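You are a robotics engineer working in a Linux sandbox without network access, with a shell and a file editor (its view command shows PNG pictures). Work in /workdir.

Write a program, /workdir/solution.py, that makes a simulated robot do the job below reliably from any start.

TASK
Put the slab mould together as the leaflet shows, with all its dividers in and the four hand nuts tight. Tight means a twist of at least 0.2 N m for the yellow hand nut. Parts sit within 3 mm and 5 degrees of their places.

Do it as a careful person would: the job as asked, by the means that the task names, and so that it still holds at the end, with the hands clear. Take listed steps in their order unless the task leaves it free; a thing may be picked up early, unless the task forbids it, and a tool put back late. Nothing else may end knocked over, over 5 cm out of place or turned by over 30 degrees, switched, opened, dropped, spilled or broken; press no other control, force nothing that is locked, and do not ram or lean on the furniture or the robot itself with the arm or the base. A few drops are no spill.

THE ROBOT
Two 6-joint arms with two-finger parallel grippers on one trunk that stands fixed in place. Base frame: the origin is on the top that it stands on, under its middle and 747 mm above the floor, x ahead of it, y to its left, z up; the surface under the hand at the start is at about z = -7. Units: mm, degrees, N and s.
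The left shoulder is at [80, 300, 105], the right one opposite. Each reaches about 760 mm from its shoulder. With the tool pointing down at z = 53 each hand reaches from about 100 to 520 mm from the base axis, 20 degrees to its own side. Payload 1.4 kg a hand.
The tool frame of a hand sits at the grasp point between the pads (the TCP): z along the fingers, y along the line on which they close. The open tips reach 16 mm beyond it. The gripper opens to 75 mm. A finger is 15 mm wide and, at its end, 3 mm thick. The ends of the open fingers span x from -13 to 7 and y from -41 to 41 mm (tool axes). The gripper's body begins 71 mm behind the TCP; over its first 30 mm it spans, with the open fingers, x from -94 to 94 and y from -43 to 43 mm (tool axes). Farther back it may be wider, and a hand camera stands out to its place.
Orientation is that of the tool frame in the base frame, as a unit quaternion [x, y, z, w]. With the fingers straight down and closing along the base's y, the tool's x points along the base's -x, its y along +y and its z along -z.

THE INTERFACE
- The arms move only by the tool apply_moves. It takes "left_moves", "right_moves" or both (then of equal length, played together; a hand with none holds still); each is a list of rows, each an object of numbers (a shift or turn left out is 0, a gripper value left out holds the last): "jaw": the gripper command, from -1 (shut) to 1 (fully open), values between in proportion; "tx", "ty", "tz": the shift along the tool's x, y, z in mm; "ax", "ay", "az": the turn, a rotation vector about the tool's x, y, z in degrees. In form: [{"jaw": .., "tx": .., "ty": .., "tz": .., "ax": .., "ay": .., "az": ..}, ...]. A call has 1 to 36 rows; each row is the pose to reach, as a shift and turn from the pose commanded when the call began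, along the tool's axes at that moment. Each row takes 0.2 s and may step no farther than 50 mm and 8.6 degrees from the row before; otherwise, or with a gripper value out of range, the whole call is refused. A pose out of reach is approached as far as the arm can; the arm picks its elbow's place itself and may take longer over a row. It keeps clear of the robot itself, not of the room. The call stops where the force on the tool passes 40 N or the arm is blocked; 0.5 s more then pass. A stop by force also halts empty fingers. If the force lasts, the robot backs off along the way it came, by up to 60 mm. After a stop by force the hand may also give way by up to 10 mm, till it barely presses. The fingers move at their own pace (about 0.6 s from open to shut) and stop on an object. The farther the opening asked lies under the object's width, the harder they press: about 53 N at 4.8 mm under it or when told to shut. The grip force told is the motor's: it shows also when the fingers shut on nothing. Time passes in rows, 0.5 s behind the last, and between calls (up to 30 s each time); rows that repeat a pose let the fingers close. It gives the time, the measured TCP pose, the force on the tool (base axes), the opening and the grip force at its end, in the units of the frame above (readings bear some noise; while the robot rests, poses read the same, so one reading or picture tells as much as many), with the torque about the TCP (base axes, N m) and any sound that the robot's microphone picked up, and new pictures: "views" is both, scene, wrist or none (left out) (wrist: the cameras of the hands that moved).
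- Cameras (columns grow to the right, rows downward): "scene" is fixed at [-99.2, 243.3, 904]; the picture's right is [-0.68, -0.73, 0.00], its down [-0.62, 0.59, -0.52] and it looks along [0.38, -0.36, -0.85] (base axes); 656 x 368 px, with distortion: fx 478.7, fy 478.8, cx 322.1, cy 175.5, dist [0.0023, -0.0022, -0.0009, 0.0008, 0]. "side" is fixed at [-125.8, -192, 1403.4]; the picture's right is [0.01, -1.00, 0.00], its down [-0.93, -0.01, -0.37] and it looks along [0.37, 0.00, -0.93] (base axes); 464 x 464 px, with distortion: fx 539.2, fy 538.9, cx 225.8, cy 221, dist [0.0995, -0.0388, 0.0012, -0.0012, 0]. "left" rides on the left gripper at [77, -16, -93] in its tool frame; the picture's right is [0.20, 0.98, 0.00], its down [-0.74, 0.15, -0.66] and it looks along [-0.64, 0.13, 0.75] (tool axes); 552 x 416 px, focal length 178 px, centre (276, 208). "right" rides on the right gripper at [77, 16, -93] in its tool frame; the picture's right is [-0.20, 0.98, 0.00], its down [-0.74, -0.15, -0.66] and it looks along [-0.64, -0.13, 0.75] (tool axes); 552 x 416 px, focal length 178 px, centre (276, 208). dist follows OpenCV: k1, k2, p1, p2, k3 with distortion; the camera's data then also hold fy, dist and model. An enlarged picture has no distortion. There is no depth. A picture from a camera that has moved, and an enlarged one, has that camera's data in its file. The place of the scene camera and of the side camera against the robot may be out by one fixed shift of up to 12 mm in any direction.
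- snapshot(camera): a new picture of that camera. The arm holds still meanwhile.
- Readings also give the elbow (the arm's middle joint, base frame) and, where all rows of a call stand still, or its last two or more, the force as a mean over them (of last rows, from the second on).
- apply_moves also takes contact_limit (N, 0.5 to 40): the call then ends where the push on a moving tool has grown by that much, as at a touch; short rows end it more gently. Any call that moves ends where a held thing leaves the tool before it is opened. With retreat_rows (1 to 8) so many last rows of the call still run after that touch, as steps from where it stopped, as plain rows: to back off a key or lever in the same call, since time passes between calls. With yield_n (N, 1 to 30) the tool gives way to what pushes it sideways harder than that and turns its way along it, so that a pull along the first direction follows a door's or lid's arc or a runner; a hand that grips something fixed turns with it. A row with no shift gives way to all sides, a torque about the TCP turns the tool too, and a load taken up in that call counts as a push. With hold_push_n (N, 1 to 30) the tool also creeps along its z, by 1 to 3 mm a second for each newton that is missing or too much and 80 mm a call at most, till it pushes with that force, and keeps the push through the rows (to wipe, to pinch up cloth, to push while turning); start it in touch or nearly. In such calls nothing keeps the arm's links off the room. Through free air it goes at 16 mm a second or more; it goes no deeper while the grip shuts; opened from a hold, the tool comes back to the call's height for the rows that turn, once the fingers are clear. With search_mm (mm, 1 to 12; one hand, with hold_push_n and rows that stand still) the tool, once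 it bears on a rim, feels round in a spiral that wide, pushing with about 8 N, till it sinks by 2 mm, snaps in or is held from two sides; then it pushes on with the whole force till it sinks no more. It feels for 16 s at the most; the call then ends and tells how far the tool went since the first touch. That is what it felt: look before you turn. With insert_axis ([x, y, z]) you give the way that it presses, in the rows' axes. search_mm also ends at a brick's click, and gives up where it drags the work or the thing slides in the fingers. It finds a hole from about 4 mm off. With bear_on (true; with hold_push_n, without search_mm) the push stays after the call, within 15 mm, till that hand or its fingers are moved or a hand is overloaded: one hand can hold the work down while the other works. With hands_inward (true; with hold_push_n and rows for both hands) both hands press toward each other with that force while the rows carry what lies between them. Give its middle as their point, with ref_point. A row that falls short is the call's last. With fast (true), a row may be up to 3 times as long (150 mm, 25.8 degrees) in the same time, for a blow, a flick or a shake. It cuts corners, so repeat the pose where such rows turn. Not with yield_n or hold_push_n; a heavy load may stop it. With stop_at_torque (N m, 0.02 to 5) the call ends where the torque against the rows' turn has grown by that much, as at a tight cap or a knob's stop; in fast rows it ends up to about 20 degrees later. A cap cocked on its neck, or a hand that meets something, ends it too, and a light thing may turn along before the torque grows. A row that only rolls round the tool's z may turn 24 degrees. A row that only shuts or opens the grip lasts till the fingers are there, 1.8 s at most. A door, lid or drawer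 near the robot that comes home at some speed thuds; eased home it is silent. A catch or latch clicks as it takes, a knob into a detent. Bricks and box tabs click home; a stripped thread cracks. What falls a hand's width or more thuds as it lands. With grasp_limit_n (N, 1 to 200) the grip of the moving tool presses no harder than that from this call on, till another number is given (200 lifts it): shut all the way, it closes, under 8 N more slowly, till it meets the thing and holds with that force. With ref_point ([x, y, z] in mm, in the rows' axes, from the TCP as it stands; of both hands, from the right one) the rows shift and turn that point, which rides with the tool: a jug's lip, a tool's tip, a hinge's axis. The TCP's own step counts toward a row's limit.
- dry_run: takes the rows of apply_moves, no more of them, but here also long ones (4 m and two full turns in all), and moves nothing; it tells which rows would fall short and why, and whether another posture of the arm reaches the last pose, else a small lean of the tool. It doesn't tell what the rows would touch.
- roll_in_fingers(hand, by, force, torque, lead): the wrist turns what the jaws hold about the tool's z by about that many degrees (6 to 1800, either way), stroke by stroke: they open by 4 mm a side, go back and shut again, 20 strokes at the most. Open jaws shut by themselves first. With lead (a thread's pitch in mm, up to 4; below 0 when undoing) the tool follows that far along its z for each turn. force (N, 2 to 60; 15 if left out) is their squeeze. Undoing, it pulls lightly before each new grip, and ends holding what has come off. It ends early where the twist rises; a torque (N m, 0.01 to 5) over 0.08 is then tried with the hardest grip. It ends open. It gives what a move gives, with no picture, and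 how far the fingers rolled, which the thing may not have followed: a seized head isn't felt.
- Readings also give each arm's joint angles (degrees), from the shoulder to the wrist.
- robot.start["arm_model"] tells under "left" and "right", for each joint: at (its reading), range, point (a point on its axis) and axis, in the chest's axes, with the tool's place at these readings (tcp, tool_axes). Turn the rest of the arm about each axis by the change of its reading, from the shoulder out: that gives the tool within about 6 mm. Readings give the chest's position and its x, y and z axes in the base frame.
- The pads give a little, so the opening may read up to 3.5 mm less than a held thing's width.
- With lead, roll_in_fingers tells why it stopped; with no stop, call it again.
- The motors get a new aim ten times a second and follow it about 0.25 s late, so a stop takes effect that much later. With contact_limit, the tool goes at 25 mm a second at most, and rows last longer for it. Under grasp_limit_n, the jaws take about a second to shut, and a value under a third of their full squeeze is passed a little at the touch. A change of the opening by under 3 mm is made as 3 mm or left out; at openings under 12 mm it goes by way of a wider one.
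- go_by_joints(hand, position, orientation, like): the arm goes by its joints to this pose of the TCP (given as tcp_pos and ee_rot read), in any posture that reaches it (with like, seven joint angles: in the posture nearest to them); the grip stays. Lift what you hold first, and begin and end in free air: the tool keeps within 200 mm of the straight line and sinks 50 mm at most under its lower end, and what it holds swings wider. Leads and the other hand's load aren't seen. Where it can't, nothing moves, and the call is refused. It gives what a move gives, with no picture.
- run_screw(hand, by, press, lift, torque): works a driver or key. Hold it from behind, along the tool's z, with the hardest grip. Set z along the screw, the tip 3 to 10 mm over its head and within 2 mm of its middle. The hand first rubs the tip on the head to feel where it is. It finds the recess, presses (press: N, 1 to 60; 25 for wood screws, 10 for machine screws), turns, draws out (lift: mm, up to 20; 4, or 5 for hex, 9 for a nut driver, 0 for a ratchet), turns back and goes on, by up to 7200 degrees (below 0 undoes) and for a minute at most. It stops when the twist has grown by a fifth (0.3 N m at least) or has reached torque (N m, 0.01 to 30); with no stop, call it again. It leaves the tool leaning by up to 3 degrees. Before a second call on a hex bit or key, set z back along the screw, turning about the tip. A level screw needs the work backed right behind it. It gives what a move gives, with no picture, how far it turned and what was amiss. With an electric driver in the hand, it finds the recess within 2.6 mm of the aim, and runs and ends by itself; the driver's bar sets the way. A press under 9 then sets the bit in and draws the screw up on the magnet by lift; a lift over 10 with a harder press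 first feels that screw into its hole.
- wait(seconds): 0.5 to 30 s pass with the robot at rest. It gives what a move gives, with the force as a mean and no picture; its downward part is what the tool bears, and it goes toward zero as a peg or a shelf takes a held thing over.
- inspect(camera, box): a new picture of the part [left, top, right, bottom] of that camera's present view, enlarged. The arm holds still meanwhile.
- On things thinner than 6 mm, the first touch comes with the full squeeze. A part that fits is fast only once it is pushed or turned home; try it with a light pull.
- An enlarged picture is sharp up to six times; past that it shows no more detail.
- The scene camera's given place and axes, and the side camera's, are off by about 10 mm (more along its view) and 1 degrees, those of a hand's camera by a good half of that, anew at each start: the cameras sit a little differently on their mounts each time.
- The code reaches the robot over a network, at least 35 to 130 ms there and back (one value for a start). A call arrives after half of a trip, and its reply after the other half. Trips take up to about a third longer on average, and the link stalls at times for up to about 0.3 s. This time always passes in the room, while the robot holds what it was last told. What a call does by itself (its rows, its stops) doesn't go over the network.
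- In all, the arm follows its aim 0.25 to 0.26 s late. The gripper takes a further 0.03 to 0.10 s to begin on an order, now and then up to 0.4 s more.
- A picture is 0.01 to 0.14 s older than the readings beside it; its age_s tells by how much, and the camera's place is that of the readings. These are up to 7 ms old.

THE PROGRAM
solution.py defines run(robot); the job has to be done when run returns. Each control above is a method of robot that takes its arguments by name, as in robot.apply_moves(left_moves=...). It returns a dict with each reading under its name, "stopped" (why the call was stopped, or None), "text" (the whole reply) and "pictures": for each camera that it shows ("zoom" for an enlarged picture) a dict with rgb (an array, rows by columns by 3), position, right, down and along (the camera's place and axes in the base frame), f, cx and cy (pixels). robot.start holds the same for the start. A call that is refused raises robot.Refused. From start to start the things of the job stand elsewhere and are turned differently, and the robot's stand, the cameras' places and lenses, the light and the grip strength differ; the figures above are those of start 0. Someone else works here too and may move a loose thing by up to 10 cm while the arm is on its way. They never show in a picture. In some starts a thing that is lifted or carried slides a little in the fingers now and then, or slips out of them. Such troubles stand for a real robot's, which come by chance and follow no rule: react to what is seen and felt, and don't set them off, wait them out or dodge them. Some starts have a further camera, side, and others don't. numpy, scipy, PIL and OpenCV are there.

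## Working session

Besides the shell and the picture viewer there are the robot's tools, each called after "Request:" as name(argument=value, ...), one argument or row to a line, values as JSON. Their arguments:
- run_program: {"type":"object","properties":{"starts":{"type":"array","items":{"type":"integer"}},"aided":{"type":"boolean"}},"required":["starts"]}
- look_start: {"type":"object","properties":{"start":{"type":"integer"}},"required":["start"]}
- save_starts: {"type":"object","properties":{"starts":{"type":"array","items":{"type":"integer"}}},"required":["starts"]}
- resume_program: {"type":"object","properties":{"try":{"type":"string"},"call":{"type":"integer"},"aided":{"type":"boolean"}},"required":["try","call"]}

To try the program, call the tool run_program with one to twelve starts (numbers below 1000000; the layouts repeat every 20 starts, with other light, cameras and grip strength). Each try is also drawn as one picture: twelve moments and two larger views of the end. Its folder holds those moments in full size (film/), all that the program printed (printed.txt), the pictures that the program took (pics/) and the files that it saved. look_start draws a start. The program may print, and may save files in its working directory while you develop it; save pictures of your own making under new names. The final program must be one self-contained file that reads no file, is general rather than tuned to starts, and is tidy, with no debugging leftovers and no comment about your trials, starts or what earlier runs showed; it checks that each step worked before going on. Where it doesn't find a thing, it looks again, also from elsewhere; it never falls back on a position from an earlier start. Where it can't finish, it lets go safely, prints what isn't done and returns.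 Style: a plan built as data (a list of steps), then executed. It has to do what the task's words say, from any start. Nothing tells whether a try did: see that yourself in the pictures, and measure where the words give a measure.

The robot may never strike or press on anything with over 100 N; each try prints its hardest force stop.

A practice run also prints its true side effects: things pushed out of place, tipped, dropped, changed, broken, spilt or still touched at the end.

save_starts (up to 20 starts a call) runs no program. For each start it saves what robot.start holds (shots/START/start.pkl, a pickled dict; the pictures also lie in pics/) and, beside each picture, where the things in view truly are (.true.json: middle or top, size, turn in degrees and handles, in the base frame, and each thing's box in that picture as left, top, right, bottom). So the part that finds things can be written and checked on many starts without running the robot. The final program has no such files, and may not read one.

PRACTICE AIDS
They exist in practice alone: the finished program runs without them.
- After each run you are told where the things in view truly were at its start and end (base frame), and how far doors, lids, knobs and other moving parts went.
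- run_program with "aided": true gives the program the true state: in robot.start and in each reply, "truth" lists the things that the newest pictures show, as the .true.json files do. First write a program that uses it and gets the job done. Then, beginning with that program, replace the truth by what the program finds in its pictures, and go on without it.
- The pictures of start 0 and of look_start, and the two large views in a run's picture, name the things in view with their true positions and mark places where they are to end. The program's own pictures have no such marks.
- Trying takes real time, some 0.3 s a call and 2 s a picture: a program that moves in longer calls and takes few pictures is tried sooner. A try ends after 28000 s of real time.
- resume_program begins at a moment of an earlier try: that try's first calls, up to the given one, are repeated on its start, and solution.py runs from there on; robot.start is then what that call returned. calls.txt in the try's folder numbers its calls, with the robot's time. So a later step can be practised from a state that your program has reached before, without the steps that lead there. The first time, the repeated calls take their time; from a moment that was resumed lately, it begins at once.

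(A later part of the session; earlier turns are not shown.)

```bash
cd /workdir && cat src/f_detect.py src/g_plan.py
```

```text
# ---------------------------------------------------------------- finding the loose parts

TABLE = Grid(2.0)
# For each material: its hue, how far the hue may stray, and its least and greatest saturation.
COLOURS = {"wood": (36, 14, 0.25, 0.75), "white": (0, 181, 0.0, 0.2), "teal": (186, 25, 0.22, 1.0),
           "pink": (338, 24, 0.17, 1.0), "rust": (18, 10, 0.35, 1.0), "yellow": (45, 10, 0.58, 1.0)}


class Part:
    def __init__(self, kind, where):
        self.kind, self.shape, self.pose = kind, kind.shape, where


def coloured(rgb, material):
    hue, sat, _ = hue_sat_value(rgb)
    middle, stray, least, most = COLOURS[material]
    return (np.abs(wrap(hue - middle)) < stray) & (sat >= least) & (sat <= most)


def disc(diameter):
    cells = int(diameter / TABLE.cell) // 2 * 2 + 1
    return cv2.getStructuringElement(cv2.MORPH_ELLIPSE, (cells, cells))


def standing(T, level):
    return shift(*T[:2, 3], level) @ turn(z=yaw_of(T))


def clear_of_hand(view):
    """For each pixel a weight that fades out toward the fingers and the picture's rim."""
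    mask = np.pad(np.ones(view.size[::-1] - 2, np.uint8), 1)
    hand = view.screens[0]
    for box in hand.shape.boxes:
        pixels = view.project(apply(hand.pose, list(itertools.product(*box))))
        cv2.fillConvexPoly(mask, cv2.convexHull(np.clip(pixels, -3000, 3000).astype(np.int32)), 0)
    return np.minimum(cv2.distanceTransform(mask, cv2.DIST_L2, 3) / 12, 1)


def top_view(views, z):
    """The table as seen from above, blended from many views so that what lies at height z is sharp.

    The table itself comes out with a brightness of about 1.
    """
    total = np.zeros(TABLE.shape + (4,), np.float32)
    points = TABLE.points(z)
    for view in views:
        eye = view.pose[:3, 3]
        window = TABLE.window(eye, 2.2 * (eye[2] - z))
        pixels = view.project(points[window]).astype(np.float32)
        steepness = (eye[2] - z) / norm(points[window] - eye, axis=2)
        weight = cv2.remap(clear_of_hand(view), pixels, None, cv2.INTER_LINEAR)
        weight *= view.f * np.maximum(steepness - 0.41, 0) ** 2
        colours = view.colours(pixels)
        greys = colours[(weight > 0) & coloured(colours, "white"), 1]
        level = np.clip(np.percentile(greys, 20), 35, 130) if len(greys) > 500 else 75
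        total[window] += np.dstack([colours * (weight / level)[..., None], weight])
    return total[..., :3] / (total[..., 3:] + 1e-6)


def strip_guesses(top, shape, count):
    """Places and turns at which a bright line in the top view has the length of this shape."""
    length, width, _ = shape.high - shape.low
    light = top.max(2) * coloured(top, shape.material)
    ridge = cv2.morphologyEx(light, cv2.MORPH_TOPHAT, disc(width + (40 if width > 20 else 10)))
    crest = (light > 0.85 * cv2.dilate(light, disc(12))) & (light > 0.7 * cv2.dilate(light, np.ones((61, 61))))
    votes = np.clip((ridge / (light + 0.01) - 0.04) / 0.12, 0, 1) * crest
    xy, votes = TABLE.xy[votes > 0], votes[votes > 0]
    guesses = []
    while len(guesses) < count and len(xy) > 20:
        best = (0, None)
        for yaw in np.arange(0, 180, 1.5):
            turned = xy @ rot((0, 0, yaw))[:2, :2]
            corner = turned.min(0) - (length, 2 * width)
            index = np.round((turned - corner) / (4, 2)).astype(int)
            size = index.max(0) + (int(length / 4), int(width))
            cells = np.bincount(index @ (size[1], 1), votes, size.prod()).reshape(size).astype(np.float32)
            across, along = int(width / 2) // 2 * 2 + 1, int(length / 4) // 2 * 2 + 1
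            inside, longer = [cv2.boxFilter(cells, -1, (across, n), normalize=False) for n in (along, along + 12)]
            score = (2 * inside - longer) / (2 * across * along)
            if score.max() > best[0]:
                middle = corner + np.multiply(np.unravel_index(score.argmax(), size), (4, 2))
                best = (score.max(), turn(z=yaw) @ shift(*middle))
        if best[0] < 0.2:
            break
        guesses.append(best[1])
        rest = (np.abs(apply(inv(best[1]), np.c_[xy, 0 * votes])[:, :2]) > (length / 2, width / 2 + 5)).any(1)
        xy, votes = xy[rest], votes[rest]
    return guesses


def nut_guesses(top, count):
    share = cv2.filter2D(coloured(top, "yellow").astype(np.float32), -1, disc(22) / disc(22).sum())
    guesses = []
    while len(guesses) < count and share.max() > 0.4:
        xy = TABLE.place(np.unravel_index(share.argmax(), TABLE.shape))
        guesses.append(shift(*xy))
        share[TABLE.window(xy, 20)] = 0
    return guesses


def resting_cov(view, T, mm, degrees):
    """Doubt about how a thing that stands level at about T appears in a view."""
    return spread(mm, mm, 0.8, 0.3, 0.3, degrees) + carried(inv(T) @ view.pose, 3 * view.cov)


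def screened(views, bodies):
    """Copies of the views in which these bodies hide what lies behind them."""
    views = [copy.copy(view) for view in views]
    for view in views:
        view.screens = view.screens + list(bodies)
    return views


def best_views(views, part, count):
    def worth(view):
        points = apply(part.pose, Edges(view, [Body(part.shape, np.eye(4))], part.pose, stride=3).points)
        depth = apply(inv(view.pose), points)[:, 2]
        return np.sum(np.sqrt(view.f / depth) * (view.pose[2, 3] / norm(points - view.pose[:3, 3], axis=1)))

    return sorted(views, key=worth, reverse=True)[:count]


def confirm(views, kind, guess):
    """Tries a guess, each way round, against the edges in the best views. Gives its support and the part."""
    guess = standing(guess, np.mean(kind.levels))
    views = best_views(views, Part(kind, guess), 4)
    bodies = [Body(kind.shape, np.eye(4))]
    turns, doubt = {360: ((0, 180), 1.0), 180: ((0,), 1.0), 60: ((0, 20, 40), 8.0)}[kind.period]
    rise = np.std(kind.levels)
    found = []
    for yaw in turns:
        T = guess @ turn(z=yaw)
        fits = [fit_pose([view], bodies, T, resting_cov(view, T, 3, doubt) + spread(4, 0, rise, 0, 0, 0))
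                for view in views]
        T = max(fits, key=lambda fit: fit.count).pose
        fit = fit_pose(views, bodies, standing(T, T[2, 3]), spread(2, 2, 1 + rise, 0.3, 0.3, doubt), search=False)
        alone = np.average([f.support for f in fits], weights=[f.count + 1e-3 for f in fits])
        level = min(kind.levels, key=lambda z: abs(z - 1.5 - fit.pose[2, 3]))
        found.append((0.7 * alone + 0.3 * fit.support, Part(kind, standing(fit.pose, level))))
    return max(found, key=lambda pair: pair[0])


def overlap(a, b):
    spine = apply(inv(b.pose) @ a.pose, np.linspace(a.shape.low * (1, 0, 0), a.shape.high * (1, 0, 0), 30))
    return (np.abs(spine[:, :2]) < b.shape.high[:2] + 1).all(1).any()


def find_parts(views, kind, allowed, others):
    """The parts of this kind that show in the views within the allowed cells, the surest first."""
    allowed = allowed.astype(np.uint8)
    for other in others:
        TABLE.paint(allowed, apply(other.pose, corners(other.shape, 4)), 0)
    top = top_view(views, np.mean(kind.levels) + kind.shape.high[2]) * allowed[..., None]
    count = len(kind.seats) + 2
    guesses = nut_guesses(top, count) if kind.shape is NUT else strip_guesses(top, kind.shape, count)
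    tried = sorted([confirm(screened(views, others), kind, guess) for guess in guesses], key=lambda pair: -pair[0])
    parts = []
    for support, part in tried:
        if 0.35 < support < 0.75:
            neighbours = [p for s, p in tried if s > 0.5 and not overlap(part, p)]
            support, part = confirm(screened(views, [*others, *neighbours]), kind, part.pose)
        if support > (0.58 if kind.shape.high[1] < 3 else 0.66) and not any(overlap(part, p) for p in parts):
            parts.append(part)
    return parts


def find_leaflet(top, plate):
    """The middle of the line on which the leaflet's stand meets the table behind the plate; x points into it."""
    light = top.max(2)[::2, ::2]
    pale = np.where(light > 1.5, 1, -1.0 * (light > 0.1)).astype(np.float32)
    away = TABLE.xy[::2, ::2] - plate[:2, 3]
    behind = (away[..., 0] > 100) & (away[..., 0] < 300) & (np.abs(away[..., 1]) < 300)
    span = np.arange(-70, 71) * 2 * TABLE.cell
    patch = np.stack(np.meshgrid(span, span, [0], indexing="ij"), -1)[:, :, 0]
    found = []
    for askew in np.arange(-15, 16, 1.5):
        yaw = wrap(yaw_of(plate) - 90, 180) + askew
        x, y, _ = np.moveaxis(apply(turn(z=-yaw), patch), -1, 0)
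        board = (x >= 0) & (x < 70) & (np.abs(y) < LEAFLET_HALF)
        rim = (x > -16) & (x < 30) & (np.abs(y) < LEAFLET_HALF + 30)
        pattern = np.where(board, 1.0, -1.0 * rim).astype(np.float32)
        match = cv2.filter2D(pale, -1, pattern, borderType=cv2.BORDER_CONSTANT) * behind
        found.append((match.max() * (1 - 0.02 * abs(askew)), yaw, np.unravel_index(match.argmax(), match.shape)))
    _, yaw, index = max(found)
    return shift(*TABLE.place(2 * np.array(index))) @ turn(z=yaw)


def find_racks(top, plate, parts):
    """The cells taken up by the wooden racks."""
    wood = (coloured(top, "wood") & (top.max(2) > 0.9)).astype(np.uint8)
    TABLE.paint(wood, apply(plate, corners(PLATE, 8)), 0)
    for part in parts:
        if part.pose[2, 3] == 0:
            TABLE.paint(wood, apply(part.pose, corners(part.shape, 8)), 0)
    wood = cv2.morphologyEx(wood, cv2.MORPH_OPEN, disc(6))
    for part in parts:
        if part.pose[2, 3] == RACK_FLOOR and part.shape is not LONG_WALL:
            TABLE.paint(wood, apply(part.pose, list(itertools.product((-70, 70), (-20, 20), [0]))), 1)
    labels, count = ndimage.label(cv2.morphologyEx(wood, cv2.MORPH_CLOSE, disc(60)))
    racks = np.zeros(TABLE.shape, np.uint8)
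    for label in range(1, count + 1):
        if (labels == label).sum() > 1000:
            TABLE.paint(racks, cv2.boxPoints(cv2.minAreaRect(TABLE.xy[labels == label].astype(np.float32))), 1)
    for part in parts:
        if part.pose[2, 3] == RACK_FLOOR:
            TABLE.paint(racks, apply(part.pose, list(itertools.product((-70, 70), (-22, 22), [0]))), 1)
    return racks


# ---------------------------------------------------------------- choosing grasps and ways

CRUISE = STUD_TOP + 16
Hop = namedtuple("Hop", "arm grasp goal seat")


def box_points(boxes, spacing):
    """Points all over the faces of boxes."""
    points = []
    for box in boxes:
        lines = [np.linspace(a, b, int((b - a) / spacing) + 2) for a, b in box]
        grid = np.stack(np.meshgrid(*lines, indexing="ij"), -1).reshape(-1, 3)
        points.append(grid[((grid == box[:, 0]) | (grid == box[:, 1])).any(1)])
    return np.concatenate(points)


def hull_points(shape, spacing=7.0):
    return box_points([np.c_[shape.low, shape.high]], spacing)


@functools.lru_cache(maxsize=None)
def hand_points(opening, side):
    return box_points(hand_boxes(opening, side), 9.0)


def open_for(kind):
    return 2 * kind.shape.high[1] + 16


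class Relief:
    """How high things stand on the table, widened by a small, a middling and a large margin."""

    def __init__(self, ground, bodies):
        tops = np.zeros_like(ground)
        blocks = [apply(b.pose, list(itertools.product(*box))) for b in bodies for box in b.shape.boxes]
        for block in sorted(blocks, key=lambda points: points[:, 2].max()):
            TABLE.paint(tops, block, block[:, 2].max())
        self.close, self.near, self.wide = [cv2.dilate(np.maximum(ground, tops), disc(d)) for d in (4, 12, 20)]

    def admits(self, arm, tool, opening):
        """Whether the hand fits in at this pose."""
        local = hand_points(round(opening), arm.side)
        points = apply(tool, local)
        fingers = local[:, 2] > -48
        floor = np.where(fingers, TABLE.at(self.close, points) + 0.8, TABLE.at(self.near, points) + 5)
        return (points[:, 2] > floor).all() and clear_of_arm(arm, arm.joints_for(tool), points)

    def clearing(self, shape, T):
        """The height at which a part lifted straight up from T is clear of what stands round it."""
        return max(TABLE.at(self.wide, apply(T, hull_points(shape))).max(), T[2, 3]) + 12


def clear_of_arm(arm, q, points):
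    """Whether points keep away from the arm's own column and upper arm."""
    shoulder, elbow = arm.bones(q)[:2]
    axis = apply(arm.root(arm.errors), arm_root(arm.side))
    for a, b, radius in ((axis - (0, 0, 100), axis, 64), (shoulder, elbow, 50)):
        share = np.clip((points - a) @ (b - a) / norm(b - a) ** 2, 0, 1)
        if norm(points - a - share[:, None] * (b - a), axis=1).min() < radius:
            return False
    return True


def route(arm, start, goal, relief, opening, load=None):
    """Postures that lead over everything from one posture to another, or None. The load is in the tool's frame."""
    points = hand_points(round(opening), arm.side)
    points = points if load is None else np.r_[points, load]
    axis = apply(arm.root(arm.errors), arm_root(arm.side))
    ends = []
    for T in arm.tool(np.array([start, goal])):
        x, y, z = apply(T, -HAND) - axis
        heading = np.degrees(np.arctan2(y, x))
        yaw, lean, pitch = Rotation.from_matrix(T[:3, :3]).as_euler("ZXY", degrees=True)
        ends.append([heading, np.hypot(x, y), z, wrap(yaw - heading), wrap(180 - pitch), lean])
    out, up = np.array(list(itertools.product(range(-250, 130, 10), range(-90, 1, 6)))).T
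    for height, bulge in ((CRUISE, 0), (CRUISE + 20, -50), (CRUISE + 10, 60), (CRUISE + 30, -120), (CRUISE, 120)):
        vias = []
        for share in np.linspace(0, 1, 7):
            heading, radius, z, yaw, tilt, lean = np.array(ends).T @ (1 - share, share)
            outward = rot((0, 0, heading))[:, 0]
            T = tool_pose(axis + radius * outward + (0, 0, z), heading + yaw, tilt, lean) @ shift(*HAND)
            rise = max(height - apply(T, points)[:, 2].min(), 0)
            near = np.repeat(T[None], len(out), 0)
            near[:, :3, 3] += (out + bulge * np.sin(np.pi * share))[:, None] * outward
            near[:, 2, 3] += rise + up
            q = arm.joints_for(near)
            vias.append(q[np.argmin(np.abs(out) + 3 * np.abs(up) + 1e4 * (arm.leeway(q) < 0.5))])
        if (arm.leeway(np.array(vias)) < 0.5).any():
            continue
        way = np.array([start, *arm.steps([start, *vias, goal], 12, 4)])
        moved = np.array([apply(T, points) for T in arm.tool(way)])
        room = (moved[..., 2] - TABLE.at(relief.wide, moved)).min(1)
        if room.min() >= min(8, room[0] - 1, room[-1] - 1) and all(
                clear_of_arm(arm, q, p) for q, p in zip(way[2:-1:2], moved[2:-1:2])):
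            return [*vias, goal]
    return None


def grasps_of(kind):
    """The tool's poses in the part's frame, each with a cost that prefers upright grasps near the middle."""
    tip = np.array(list(itertools.product((-8, 8), [0], [16])))
    round_part = kind.shape is NUT
    for along, yaw, tilt in itertools.product(kind.holds, range(0, 360, 15 if round_part else 180),
                                              (0, 7, -10, 15, 22, 30, -20) + (37, 43) * round_part):
        T = tool_pose((-along, 0, 0), 0, tilt)
        lowest = min(apply(T, tip)[:, 2].min(), apply(T, hand_points(0, 1))[:, 2].min())
        cost = (abs(tilt - 4) / 14) ** 2 + abs(along - kind.holds[0]) / 40 + round_part * abs(wrap(yaw, 60)) / 8
        yield turn(z=yaw) @ shift(z=kind.tips - lowest) @ T, cost


class Mover:
    """Plans how parts of one kind get into their seats: by which arm and grasp, and where they are regrasped."""

    REGRASP = 8.0

    def __init__(self, arms, kind, relief):
        self.kind, self.relief = kind, relief
        grasps, costs = map(np.array, zip(*grasps_of(kind)))
        self.arms, self.grasps, self.grasp_costs = arms, grasps, costs

    def lifted(self, T):
        return shift(z=self.relief.clearing(self.kind.shape, T) - T[2, 3]) @ T

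    def choice(self, index):
        return self.arms[index // len(self.grasps)], self.grasps[index % len(self.grasps)]

    def costs(self, places):
        """For each place and each arm and grasp, the cost of handling the part there; infinite if out of reach."""
        hover = shift(z=self.kind.shape.high[2] - self.kind.tips + 14)
        tools = np.array([[shift(z=-4) @ T, hover @ T, self.lifted(T)] for T in places])[:, :, None] @ self.grasps
        leeway = np.concatenate([arm.leeway(arm.joints_for(tools)).min(1) for arm in self.arms], 1)
        return np.where(leeway > 0.5, np.tile(self.grasp_costs, len(self.arms)) + 6 / np.maximum(leeway, 1), np.inf)

    def plan(self, start, goals, stops=()):
        """The cheapest chain of hops from the start to one of the (pose, seat) goals, with its cost."""
        places = [start, *(T for T, _ in goals), *stops]
        costs = np.concatenate([self.costs(places[i:i + 100]) for i in range(0, len(places), 100)])
        first_stop = 1 + len(goals)
        for _ in range(400):
            # to_go[n][place, grasp]: what is left to pay on putting the part there, with n regrasps allowed.
            to_go = [np.full_like(costs, np.inf)]
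            to_go[0][1:first_stop] = costs[1:first_stop]
            for _ in range(3 if stops else 0):
                onward = (costs + to_go[-1].min(0)).min(1, keepdims=True)
                to_go.append(np.r_[to_go[0][:first_stop], (costs + self.REGRASP + onward)[first_stop:]])
            total = (costs[0] + to_go[-1].min(0)).min()
            if total == np.inf:
                break
            chain, here = [], 0
            while not 0 < here < first_stop:
                table = to_go.pop()
                grasp = int((costs[here] + table.min(0)).argmin())
                chain.append((here, grasp, int(table[:, grasp].argmin())))
                here = chain[-1][2]
            blocked = self.first_block(places, chain)
            if blocked is None:
                return total, [Hop(*self.choice(grasp), places[end], goals[end - 1][1] if end < first_stop else None)
                               for _, grasp, end in chain]
            costs[blocked] = np.inf
        return np.inf, None

    def first_block(self, places, chain):
        opening = open_for(self.kind)
        for begin, index, end in chain:
            arm, grasp = self.choice(index)
            for place in (begin, end):
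                if not self.relief.admits(arm, places[place] @ grasp, opening):
                    return place, index
        for begin, index, end in chain:
            arm, grasp = self.choice(index)
            a, b = [arm.joints_for(self.lifted(places[place]) @ grasp) for place in (begin, end)]
            if not route(arm, a, b, self.relief, opening - 16, apply(inv(grasp), hull_points(self.kind.shape))):
                return max(begin, end), index
        return None
```

```bash
cd /workdir && cat src/h_bench.py src/i_handle.py dev/rec.py dev/build.py dev/m2.py
```

```text
# ---------------------------------------------------------------- what is known of the bench

PARKED = np.array([-60.0, -20, 108, 85, 90, 0])
SURVEY = [*([heading, -22, 112, 85, 90, 0] for heading in (-75, -25, 25, 75)),
          *([heading, 22, 68, 85, 90, 0] for heading in (70, 42, 14, -14, -42, -70))]
LEAFLET_SLOPE, LEAFLET_TOP = 1.7, 260.0
HERE = np.eye(4)


class Bench:
    def __init__(self, robot):
        self.link = Link(robot)
        self.arms = [Arm(self.link, name) for name in SIDES]
        self.plate = None
        self.seated = {}
        self.loose = []
        self.rack_slots = []
        self.ground = self.bare = None
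        self.doubtful = False

    def mould(self):
        """The plate and what has been seated on it, in the mould's frame."""
        return [Body(PLATE, HERE), *self.seated.values()]

    def bodies(self, without=None):
        return [*(Body(b.shape, self.plate @ b.pose) for b in self.mould()), Body(STUD_SET, self.plate),
                *(part for part in self.loose if part is not without)]

    def relief(self, without=None):
        return Relief(self.ground, self.bodies(without))

    def free_seats(self, kind):
        return [i for i in range(len(kind.seats)) if (kind.name, i) not in self.seated]

    def travel(self, arm, goal, load=None, carried_part=None):
        """Takes an arm to a posture, with the other arm out of its way."""
        for other in self.arms:
            if other is not arm and goal is not PARKED:
                self.park(other)
        way = route(arm, arm.aimed_joints(), goal, self.relief(carried_part), max(arm.jaw, arm.opening()), load)
        if not way:
            raise Trouble(f"no clear way for the {arm.name} arm")
        arm.swing(*way)

    def park(self, arm):
        q = arm.aimed_joints()
        if np.abs(q - PARKED).max() < 2:
            return
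        if self.ground is None or arm.tool()[2, 3] > CRUISE + 25:
            arm.swing(np.r_[q[0], -10, 100, 85, 90, q[5]], PARKED)
        else:
            self.travel(arm, PARKED)

    def learn(self):
        """Finds the plate and learns from it how each arm's readings err."""
        for arm in self.arms:
            self.park(arm)
        for heading in (-110, -20, None):
            self.plate = find_plate(self.link)
            if self.plate is not None:
                break
            if heading is None:
                raise Trouble("the base plate is not to be seen")
            for arm in self.arms:
                arm.swing(np.r_[heading, PARKED[1:]])
        for arm in self.arms:
            learn_arm(arm, self.plate)
            self.park(arm)

    def survey(self, aside=0.0):
        """Looks the whole table over with both hands' cameras."""
        views = []
        for arm in self.arms:
            self.park(arm)
        for arm in self.arms:
            arm.jaw = 14.0
            for posture in SURVEY:
                arm.swing(np.add(posture, (aside, 0, 0, 0, 0, 0)))
                views += arm.look(AHEAD)
            self.park(arm)
        self.read_survey(views)

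    def read_survey(self, views):
        top = top_view(views, 4.0)
        x, y, _ = np.moveaxis(apply(inv(find_leaflet(top, self.plate)), TABLE.points(0)), -1, 0)
        leaflet = (x > -2) & (np.abs(y) < LEAFLET_HALF + 2)
        self.loose = []
        for kind in KINDS.values():
            if self.free_seats(kind):
                self.loose += find_parts(views, kind, ~leaflet, self.bodies())[:len(self.free_seats(kind))]
        self.rack_slots = self.rack_slots or [part.pose for part in self.loose if part.shape.high[1] < 3]
        racks = find_racks(top * ~leaflet[..., None], self.plate, self.loose)
        self.ground = np.maximum(RACK_TOP * racks, leaflet * np.minimum(LEAFLET_SLOPE * (x + 4), LEAFLET_TOP))
        self.ground = self.ground.astype(np.float32)
        feet = [apply(arm.root(arm.errors), arm_root(arm.side))[:2] for arm in self.arms]
        self.ground[norm(TABLE.xy - np.mean(feet, 0) + (60, 0), axis=2) < 75] = LEAFLET_TOP
        self.bare = (coloured(top, "white") & (np.abs(top.max(2) - 1) < 0.45)).astype(np.uint8)
        for foot in feet:
            self.bare[(np.abs(TABLE.xy - foot) < (55, 125)).all(2)] = 0
        for part in self.loose:
            if part.pose[2, 3] == 0:
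                TABLE.paint(self.bare, apply(part.pose, corners(part.shape, 12)), 1)
        self.doubtful = False

    def stops(self, part, relief):
        """Places where a part may be put down to be grasped anew."""
        shape = part.shape
        if shape.high[1] < 3:
            return [T @ turn(z=yaw) for T in self.rack_slots for yaw in (0, 180)
                    if not any(norm(p.pose[:2, 3] - T[:2, 3]) < 20 for p in self.loose if p is not part)]
        turns = range(0, 360, 60 if shape is NUT else 15)
        rim = box_points([[*np.c_[shape.low - 12, shape.high + 12][:2], (0, 0)]] * np.ones(1), 9)
        free = (relief.wide == 0) & (cv2.morphologyEx(self.bare, cv2.MORPH_CLOSE, disc(16)) > 0)
        cells = TABLE.xy[::15, ::15][free[::15, ::15] & (np.abs(TABLE.xy[::15, ::15, 0] - 330) < 220)]
        places = [shift(*xy) @ turn(z=yaw_of(self.plate) + yaw) for xy in cells for yaw in turns]
        places = [T for T in places if TABLE.at(free, apply(T, rim)).all()]
        for x, y, yaw in itertools.product((-40, 0, 40), (-30, 0, 30), turns):
            T = self.plate @ shift(x, y, PLATE_TOP) @ turn(z=yaw)
            if TABLE.at(relief.wide, apply(T, rim)).max() < PLATE_TOP + 1:
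                places.append(T)
        return places

    def choose(self, kind):
        """The part to fetch next and its first hop, chosen so that the parts left over still reach their seats."""
        parts, seats = [p for p in self.loose if p.kind is kind], self.free_seats(kind)
        if not parts:
            raise Trouble(f"no loose {kind.name} is to be seen")
        goals = {seat: [(self.plate @ kind.seats[seat] @ turn(z=yaw), seat) for yaw in range(0, 360, kind.period)]
                 for seat in seats}
        movers = {part: Mover(self.arms, kind, self.relief(part)) for part in parts}
        direct = {(part, seat): movers[part].plan(part.pose, goals[seat]) for part in parts for seat in seats}
        pairs = min((list(zip(parts, order)) for order in itertools.permutations(seats, len(parts))),
                    key=lambda pairs: sum(min(direct[pair][0], 30) for pair in pairs))
        part, seat = min(pairs, key=lambda pair: direct[pair][0])
        if direct[part, seat][1]:
            return part, direct[part, seat][1]
        for part in parts:
            _, hops = movers[part].plan(part.pose, sum(goals.values(), []), self.stops(part, movers[part].relief))
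            if hops:
                return part, hops
        raise Trouble(f"no way was found to bring a {kind.name} to its seat")


# ---------------------------------------------------------------- picking up and putting down

class Lost(Trouble):
    """Something is not where it was thought to be."""


class Hold:
    """A part in a hand."""

    def __init__(self, bench, arm, part, in_tool):
        self.bench, self.arm, self.part, self.in_tool = bench, arm, part, in_tool
        self.body = Body(part.shape, HERE)
        self.plate = bench.plate

    def pose(self):
        return self.arm.tool() @ self.in_tool

    def tool_for(self, T, rise=0.0):
        return T @ shift(z=rise) @ inv(self.in_tool)

    def check_grip(self):
        width = 2 * self.part.shape.high[1]
        if not max(width - 4.5, 0.6) < self.arm.opening() < width + 3:
            raise Lost(f"the {self.part.kind.name} is not between the fingers")

    def look(self):
        """Sees how the part sits in the fingers. Gives the views."""
        self.check_grip()
        views = self.arm.look(AHEAD)
        tool = self.arm.tool()
        for doubt in (spread(1.5, 0.5, 1.5, 0.3, 1, 0.4), spread(6, 1, 5, 1, 6, 1)):
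            fit = fit_pose(views[::-1], [self.body], tool @ self.in_tool, carried(inv(self.in_tool), doubt))
            note("held", views, fit, untwist(inv(self.in_tool) @ inv(tool) @ fit.pose))
            if fit.support > 0.55:
                self.in_tool = inv(tool) @ fit.pose
                return views
        raise Trouble(f"the {self.part.kind.name} can't be made out in the fingers")

    def sight_mould(self):
        """Sees the held part and the mould in the same pictures, so that the arm's errors drop out."""
        views = screened(self.look(), [Body(self.part.shape, self.pose()), Body(STUD_SET, self.plate)])
        self.plate = see_mould(self.bench, views).pose


def see_mould(bench, views):
    fit = fit_pose(views, bench.mould(), bench.plate, resting_cov(views[0], bench.plate, 1.5, 0.4))
    note("mould", views, fit, untwist(inv(bench.plate) @ fit.pose))
    if fit.support < 0.5:
        raise Lost("the mould is not where it was")
    return fit


def see_part(bench, arm, part):
    """Where a standing part appears from the hand's present place."""
    views = screened(arm.look(AHEAD), bench.bodies(part))
    fit = fit_pose(views, [Body(part.shape, HERE)], part.pose, resting_cov(views[0], part.pose, 3, 1.5))
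    note("part", views, fit, untwist(inv(part.pose) @ fit.pose))
    if fit.support < 0.55:
        raise Lost(f"the {part.kind.name} is not where it was")
    return fit.pose


def hover_rise(kind):
    return shift(z=kind.shape.high[2] - kind.tips + 14)


def pick(bench, arm, part, grasp):
    kind = part.kind
    arm.jaw = open_for(kind)
    bench.travel(arm, arm.joints_for(hover_rise(kind) @ part.pose @ grasp))
    seen = see_part(bench, arm, part)
    arm.slide(hover_rise(kind) @ seen @ grasp, shift(z=3) @ seen @ grasp)
    arm.settle(seen @ grasp, 1.2, 2)
    T = inv(arm.tool()) @ seen
    arm.grip(0)
    off = untwist(T @ grasp)
    note("gripped", arm.opening(), off, untwist(inv(arm.tool()) @ seen @ grasp))
    hold = Hold(bench, arm, part, twist(off * (1, 0, 1, 0, 1, 0)) @ inv(grasp))
    hold.check_grip()
    rise = bench.relief(part).clearing(part.shape, part.pose) - part.pose[2, 3]
    arm.slide(shift(z=rise) @ seen @ grasp, mm=10)
    hold.look()
    return hold


def carry(hold, goal):
    """Brings the held part over its goal, clear of what stands round it."""
    bench, arm, part = hold.bench, hold.arm, hold.part
    rise = bench.relief(part).clearing(part.shape, goal) - goal[2, 3]
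    posture = arm.joints_for(hold.tool_for(goal, rise))
    if arm.leeway(posture) < -3:
        raise Trouble(f"the {part.kind.name} sits in the fingers so that it can't reach its goal")
    bench.travel(arm, np.clip(posture, JOINT_LOW, JOINT_HIGH), apply(hold.in_tool, hull_points(part.shape)), part)


def release(hold):
    arm, kind = hold.arm, hold.part.kind
    here = arm.tool()
    arm.trim = np.zeros(6)
    arm.slide(here)
    arm.grip(open_for(kind) - 4)
    arm.slide(hover_rise(kind) @ here)


def shake(way, degrees):
    return way + np.outer((-1.0) ** np.arange(len(way)), DITHER[0]) * degrees / DITHER[0, 0]


def insert(hold, seat):
    """Lines the held part up over its seat and lowers it in."""
    bench, arm, kind = hold.bench, hold.arm, hold.part.kind
    mouth = kind.entry - seat[2, 3]

    def off():
        return untwist(inv(hold.plate @ seat) @ hold.pose())

    hold.sight_mould()
    note("over", off())
    for attempt in range(4):
        arm.settle(hold.tool_for(hold.plate @ seat, mouth + 4), 0.5)
        hold.sight_mould()
        note("lined up", off(), arm.trim)
        arm.settle(hold.tool_for(hold.plate @ seat, mouth + 2), 0.5, 2)
        note("lined up", off(), arm.trim)
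        way = arm.line(hold.tool_for(hold.plate @ seat, mouth - 5), mm=0.6)
        arm.follow([*shake(way, 0.35), way[-1]])
        note("at mouth", off() - (0, 0, mouth, 0, 0, 0), arm.read("wrist_force"))
        if off()[2] < mouth - 3:
            break
    else:
        raise Trouble("does not go in")
    while True:
        before = off()[2]
        way = arm.line(hold.tool_for(hold.plate @ seat, max(before - 10, -4)), mm=1.2)
        arm.follow([*shake(np.r_[way, [way[-1]] * 3], 0.35), way[-1]])
        note("down", off(), arm.read("wrist_force"))
        if off()[2] > before - 1:
            break
    hold.sight_mould()
    note("end", off())


def set_down(hold, goal):
    arm = hold.arm
    hold.look()
    arm.settle(hold.tool_for(goal, 8), 1.0, 2)
    way = arm.line(hold.tool_for(goal, -4), mm=2)
    arm.follow([*way, *(way[-1] + DITHER[3:])])
    note("set down", untwist(inv(goal) @ hold.pose()))
    hold.part.pose = standing(hold.pose(), goal[2, 3])


def fit_part(bench, kind):
    while True:
        part, (hop, *_) = bench.choose(kind)
        note("hop", kind.name, hop.arm.name, untwist(hop.grasp @ turn(y=180)), hop.seat, hop.goal[:3, 3])
        hold = pick(bench, hop.arm, part, hop.grasp)
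        carry(hold, hop.goal)
        if hop.seat is None:
            set_down(hold, hop.goal)
            release(hold)
            continue
        seat = inv(bench.plate) @ hop.goal
        insert(hold, seat)
        release(hold)
        bench.loose.remove(part)
        bench.seated[kind.name, hop.seat] = Body(kind.shape, seat)
        return

# ======== DEV ONLY ========
import pickle as _pk, time as _time, traceback as _tb
np.set_printoptions(suppress=True,precision=2,linewidth=170)
class Rec:
    def __init__(s,robot):
        s.robot=robot;s.start=robot.start;s.Refused=robot.Refused;s.log=[];s.t0=_time.time()
        s.first=s.strip(robot.start)
    def strip(s,r):
        o=dict(r)
        if r.get('pictures'):o['pictures']={c:{k:v for k,v in p.items() if k!='rgb'} for c,p in r['pictures'].items()}
        return o
    def __getattr__(s,name):
        def f(**k):
            try:r=getattr(s.robot,name)(**k)
            except s.robot.Refused as e:
                s.log.append((name,k,{'refused':str(e)}));print('#',len(s.log),'REFUSED',e);raise
            s.log.append((name,k,s.strip(r)))
            if name not in('snapshot','inspect'):
                ex=[l for l in r['text'].split('\n') if not l.startswith(('left_','right_','chest','time','truth','head')) and 'joints allow' not in l]
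                if ex:print('#',len(s.log),r.get('time'),ex)
            return r
        return f
    def save(s):
        _pk.dump((s.first,s.log),open('log.pkl','wb'));_pk.dump(FITS,open('fits.pkl','wb'));print('real s',round(_time.time()-s.t0),'cpu',round(_time.process_time()),'calls',len(s.log))
def run(robot):
    global REC
    REC=Rec(robot)
    try: dev_main(REC)
    except Exception: _tb.print_exc()
    finally: REC.save()
def note(*a):
    o=[];imgs=None
    for x in a:
        if isinstance(x,Fit):o.append(f'sup {x.support:.2f} n {x.count} sd {np.sqrt(np.diag(x.cov))}');FITS.append((len(REC.log),a[0],x.pose,imgs))
        elif isinstance(x,list) and x and isinstance(x[0],View):imgs=[(v.pose,[(s.shape.boxes,s.pose) for s in v.screens]) for v in x]
        else:o.append(str(np.round(x,2)) if isinstance(x,(float,np.ndarray)) else str(x))
    print(len(REC.log),*o)
FITS=[]
def dump(b,tag):
    d=dict(plate=b.plate,seated={k:v.pose for k,v in b.seated.items()},loose=[(p.kind.name,p.pose) for p in b.loose],rack_slots=b.rack_slots,ground=b.ground.astype(np.float16),bare=b.bare,
      arms=[{k:v for k,v in a.__dict__.items() if k!='link'} for a in b.arms])
    import gzip;_pk.dump(d,gzip.open(f'state_{len(REC.log)}.gz','wb'));_pk.dump(FITS,open('fits.pkl','wb'));print('=== STATE',len(REC.log),tag)
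def restore(robot,path):
    import gzip;d=_pk.load(gzip.open(path));b=Bench.__new__(Bench);b.link=Link.__new__(Link);b.link.robot=robot;b.link.readings=dict(robot.start);b.link.fixed_cameras=['scene'];b.arms=[]
    b.link.act('wait',seconds=.5)
    for x in d['arms']:a=Arm.__new__(Arm);a.__dict__.update(x);a.link=b.link;b.arms.append(a)
    b.plate=d['plate'];b.seated={k:Body(KINDS[k[0]].shape,v) for k,v in d['seated'].items()};b.loose=[Part(KINDS[n],p) for n,p in d['loose']]
    b.rack_slots=d['rack_slots'];b.ground=d['ground'].astype(np.float32);b.bare=d['bare'];b.doubtful=False;b.hold=None;return b
import sys,glob
s=''.join(open(f).read() for f in sorted(glob.glob('/workdir/src/[a-y]_*.py')))
if len(sys.argv)>1:
    s=s.replace('\ndef run(robot):','\ndef real_run(robot):')+open('/workdir/dev/rec.py').read()+''.join(open(a).read() if a.endswith('.py') else a+'\n' for a in sys.argv[1:])
compile(s,'solution.py','exec');open('/workdir/solution.py','w').write(s);print(len(s.split('\n')),'lines')
def dev_main(robot):
    b=Bench(robot);b.learn();b.survey();print([p.kind.name for p in b.loose]);dump(b,'surveyed')
    for k in list(KINDS.values())[:5]:
        while b.free_seats(k):
            fit_part(b,k);dump(b,k.name)
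    for a in b.arms:b.park(a)
```

```bash
cd /workdir && cat dev/u.py dev/sh.py dev/pl.py dev/plan.py dev/m.py; ls runs; ls runs/012_start14 | head -30
```

```text
import sys,glob,pickle,json,time
for _f in sorted(glob.glob('/workdir/src/[a-y]_*.py')): exec(compile(open(_f).read(),_f,'exec'))
np.set_printoptions(suppress=True,linewidth=170,precision=2)
def load(path):
    d=json.load(open(path+'.json'));d['rgb']=cv2.imread(path+'.png')[:,:,::-1].copy();return View(d)
def mont(ims,c,out='/workdir/tmp/a.png'):
    h=max(i.shape[0] for i in ims);w=max(i.shape[1] for i in ims);o=[]
    for i in ims:
        a=np.zeros((h,w,3),np.uint8);a[:i.shape[0],:i.shape[1]]=i;o.append(a)
    while len(o)%c:o.append(o[0]*0)
    cv2.imwrite(out,np.vstack([np.hstack(o[i:i+c]) for i in range(0,len(o),c)]))
def img(v,k=1,gamma=1): return np.clip(cv2.resize((v.rgb[:,:,::-1]/255)**gamma*255,None,fx=k,fy=k,interpolation=cv2.INTER_CUBIC),0,255).astype(np.uint8)
def dots(im,px,col=(0,255,0),k=1,r=10):
    for p in px:
        if np.abs(p).max()<5000:cv2.circle(im,tuple(np.round(((p+.5)*k-.5)*16).astype(int).tolist()),r,col,-1,cv2.LINE_AA,4)
    return im
def draw(v,bodies,X,im=None,k=1,txt=None):
    if im is None: im=img(v,k)
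    e=Edges(v,bodies,X)
    if len(e.points):
        pl,st=e.candidates(3,2);ok=np.abs(pl).min(1)<.8
        dots(im,e.pixels[ok],(0,255,0),k);dots(im,e.pixels[~ok],(0,0,255),k)
    if txt:cv2.putText(im,txt,(3,14),0,.5,(0,255,255),1)
    return im
def rect(v,X,z,x0,x1,y0,y1,k,axes=(0,1,2)):
    A,B=np.meshgrid(np.arange(x0,x1,1/k),np.arange(y1,y0,-1/k));P=np.zeros(A.shape+(3,));P[...,axes[0]]=A;P[...,axes[1]]=B;P[...,axes[2]]=z
    px=v.project(apply(X,P));return (v.colours(px)[:,:,::-1]*v.shows(px,0)[...,None]).astype(np.uint8).copy()
def bundle(groups,make,g,free,rounds=3,pri=None):
    """groups: list of [views,X]; make(g)->Shape with the same cut topology."""
    g=np.array(g,float)
    for it in range(rounds):
        sh=make(g);B=[Body(sh,np.eye(4))];H=np.eye(len(free))*1e-2;b=np.zeros(len(free));dc=[];sup=[]
        for j in free:
            e=g.copy();e[j]+=.01;dc.append([(c2-c)/.01 for c,c2 in zip(cuts(sh),cuts(make(e)))])
        for G in groups:
            f=fit_pose(G[0],B,G[1],spread(2,2,2,1,1,1),search=False);G[1]=f.pose;sup.append(f.support);A=[];r=[];w=[]
            for v in G[0]:
                e=Edges(v,B,G[1])
                if not len(e.points):continue
                m,J=e.offsets(G[1]);gap,wt=nearest_steps(*e.candidates(4,3),m,1.5 if it<rounds-2 else .8)
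                Jg=np.stack([(J[:,:3]*np.stack([np.interp(e.points[:,a],cuts(sh)[a],d[a]) for a in range(3)],1)).sum(1) for d in dc],1)
                A.append(np.c_[J,Jg]);r.append(gap);w.append(wt)
            if not A:continue
            A,r,w=map(np.concatenate,(A,r,w));M=A.T@(A*w[:,None]);y=A.T@(w*r);K=M[6:,:6]@inv(M[:6,:6]+np.eye(6)*1e-2)
            H+=M[6:,6:]-K@M[:6,6:];b+=y[6:]-K@y[:6]
        g[free]+=np.linalg.solve(H,b);print(g,round(np.mean(sup),3))
    print('sd',np.sqrt(np.diag(inv(H))));return g
def cuts(sh): return [np.unique(sh.boxes[:,a].round(6)) for a in range(3)]
def pv(l): return View(list(l['pics'].values())[0])
def grid(im,x0,y1,k,st=5):
    for a in range(-1000,1000,st):
        X=int(round((a-x0)*k));Y=int(round((y1-a)*k))
        if 0<=X<im.shape[1]:im[::5,X]=(255,0,0);cv2.putText(im,str(a),(X,10),0,.35,(0,255,0))
        if 0<=Y<im.shape[0]:im[Y,::5]=(255,0,0);cv2.putText(im,str(a),(0,Y),0,.35,(0,255,0))
    return im
class Replay:
    """Plays a recorded run back, call by call."""
    class Refused(Exception):pass
    def __init__(s,run):
        s.dir=glob.glob(f'/workdir/runs/{run}*')[0];s.start,s.log=pickle.load(open(s.dir+'/log.pkl','rb'));s.i=0
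        fs=sorted(glob.glob(s.dir+'/pics/*.png'),key=lambda f:int(f.split('/')[-1].split('_')[0]))
        idx=[i for i,l in enumerate(s.log) if l[2].get('pictures')];s.files=dict(zip(idx,fs[-len(idx):]))
    def get(s,i):
        r=dict(s.log[i][2])
        if i in s.files:r['pictures']={c:dict(p,rgb=cv2.imread(s.files[i])[:,:,::-1].copy()) for c,p in r['pictures'].items()}
        return r
    def __getattr__(s,name):
        def f(**k):
            assert s.log[s.i][0]==name,(s.i,s.log[s.i][0],name);s.i+=1;return s.get(s.i-1)
        return f
def offline_arm(name,d):
    a=Arm.__new__(Arm);a.name=name;a.side=SIDES[name];a.given_mount=d['mount'];a.errors=d['errors'];a.errors_cov=d['cov'];a.sightings=list(d['sightings']);a.tips=list(d['tips']);a.jaw=75.;a.calibrate();return a
def survey(run):
    R=Replay(run);S=pickle.load(open(R.dir+'/survey.pkl','rb'));arms={n:offline_arm(n,S[n]) for n in SIDES};V=[]
    for n,a in arms.items():
        for i,st,op in S[n]['V']:
            v=View(list(R.get(i)['pictures'].values())[0]);v.state,v.opening,v.arm=st,op,a;a.place_view(v);V.append(v)
    for a in arms.values():
        a.greys=[]
        for v in V[::2]:
            if v.arm is a:v.cast=np.ones(3);learn_colour_cast(a,v,S['plate'])
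        for v in V:
            if v.arm is a and a.greys:v.rgb/=np.median(a.greys,0)
    return R,S,arms,V
exec(open('/workdir/dev/u.py').read())
R=Replay(sys.argv[1]);F=pickle.load(open(R.dir+'/fits.pkl','rb'));shape=eval(sys.argv[2]);ims=[]
for n in map(int,sys.argv[3:]):
    fs=[f for f in F if f[0]==n];m=len(fs[0][3])
    for j in range(m):
        v=View(list(R.get(n-m+j)['pictures'].values())[0]);im=img(v)
        for _,name,X,vs in {f[1]:f for f in fs}.values():
            v.pose=vs[j][0];v.screens=[Body(Shape(None,b),p) for b,p in vs[j][1]]
            B=[Body(shape,HERE)] if name!='mould' else [Body(PLATE,HERE)]+[Body(k.shape,s) for k in itertools.takewhile(lambda k:k.shape is not shape,KINDS.values()) for s in k.seats]
            draw(v,B,X,im,txt=str(n))
        ims.append(im)
mont(ims,3 if m==3 or len(ims)==6 else 2)
exec(open('/workdir/dev/u.py').read())
import os
def bench_for(run):
    R,S,arms,V=survey(run);b=Bench.__new__(Bench);b.arms=list(arms.values());b.plate=S['plate'];b.seated={};b.rack_slots=[]
    f=f'tmp/bench_{run}.pkl'
    if not os.path.exists(f):
        b.read_survey(V);pickle.dump(([(p.kind.name,p.pose) for p in b.loose],b.rack_slots,b.ground,b.bare),open(f,'wb'))
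    l,b.rack_slots,b.ground,b.bare=pickle.load(open(f,'rb'));b.loose=[Part(KINDS[n],p) for n,p in l];return b
def desc(h):
    yaw,lean,pitch=Rotation.from_matrix(h.grasp[:3,:3]).as_euler('ZXY',degrees=True)
    return f"{h.arm.name[0]}{wrap(180-pitch):.0f}"+(f"@{norm(h.grasp[:2,3]):.0f}" if 4<norm(h.grasp[:2,3])<60 else '')+('' if h.seat is not None else f">({h.goal[0,3]:.0f},{h.goal[1,3]:.0f},{h.goal[2,3]:.0f})")
if __name__=='__main__':
  for run in sys.argv[1:]:
    b=bench_for(run);t=time.time();print(run,len(b.loose),end=' ')
    for k in KINDS.values():
        while b.free_seats(k):
            try:p,hops=b.choose(k)
            except Trouble as e:
                print('FAIL',end=' ');p=[p for p in b.loose if p.kind is k][0];seat=b.free_seats(k)[0]
            else:print(''.join(map(desc,hops)),end=' ');seat=hops[-1].seat
            b.loose.remove(p);b.seated[k.name,seat]=Body(k.shape,k.seats[seat])
        print('|',end=' ')
    print(round(time.time()-t),'s')
import pickle,numpy as np,cv2,json,glob
def things(s):
    T={}
    for f in glob.glob(f'shots/{s}/pics/*.true.json'):
        for t in json.load(open(f))['things']:
            T[(t['name'],tuple(t['centre']))]=t
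    return list(T.values())
if __name__=='__main__':
  ims=[]
  for s in range(20):
    im=np.full((260,500,3),40,np.uint8)
    P=lambda x,y:(int(250-y*0.28),int(235-x*0.28))
    T=things(s)
    for t in T:
        c=np.array(t['centre'][:2]);a=np.radians(t['yaw']);u=np.array([np.cos(a),np.sin(a)]);v=np.array([-u[1],u[0]])
        L,W=t['size'][:2]
        col={'long m':(255,255,255),'short ':(200,200,200),'long d':(200,200,0),'clamp ':(0,100,255),'yellow':(0,255,255)}.get(t['name'][:6],(0,255,0))
        if t['name']=='short divider':col=(180,100,255)
        cv2.fillPoly(im,[np.array([P(*(c+i*u*L/2+j*v*W/2)) for i,j in((1,1),(1,-1),(-1,-1),(-1,1))])],col)
    for y in(300,-300):
        cv2.circle(im,P(60,y),4,(0,0,255),-1);cv2.circle(im,P(60,y),int(500*.28),(0,0,155),1);cv2.circle(im,P(60,y),int(150*.28),(0,0,155),1)
    cv2.putText(im,str(s),(5,20),0,.7,(255,255,0),2);cv2.rectangle(im,(0,0),(499,259),(99,99,99))
    ims.append(im)
    print(s,len(T),sorted(set((t['name'],tuple(t['size'])) for t in T if t['name'] not in('yellow hand nut',))) if s==0 else '', [t['name'] for t in T if t['tilt']], min(t['foot_top_z'][0] for t in T), len(set((t['name'],tuple(t['size'])) for t in T)), [ (int(t['centre'][0]),int(t['centre'][1])) for t in T if 'nut' in t['name']])
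  cv2.imwrite('tmp/plan.png',np.vstack([np.hstack(ims[i*4:i*4+4]) for i in range(5)]))
  print(set((t['name'],tuple(t['size'])) for s in range(20) for t in things(s)))
import sys,cv2,numpy as np
# montage: out cols files...
out=sys.argv[1];c=int(sys.argv[2]);fs=sys.argv[3:]
ims=[cv2.imread(f) for f in fs]
h=max(i.shape[0] for i in ims);w=max(i.shape[1] for i in ims)
o=[]
for f,i in zip(fs,ims):
    a=np.zeros((h,w,3),np.uint8);a[:i.shape[0],:i.shape[1]]=i;cv2.putText(a,f.split('/')[-1][:-4],(3,14),0,.5,(0,255,0),1);o.append(a)
while len(o)%c:o.append(o[0]*0)
cv2.imwrite(out,np.vstack([np.hstack(o[i:i+c]) for i in range(0,len(o),c)]))
002_start0
003_start0
004_start0
006_start0
007_start0
008_start0
009_start0
010_start15
010_start18
010_start4
010_start5
011_start0
011_start12
011_start14
011_start16
011_start17
011_start2
011_start6
011_start8
012_start14
012_start18
calls.txt
film
film.png
fits.pkl
log.pkl
pics
printed.txt
solution.py
state_140.gz
state_173.gz
state_205.gz
state_237.gz
state_288.gz
state_317.gz
```

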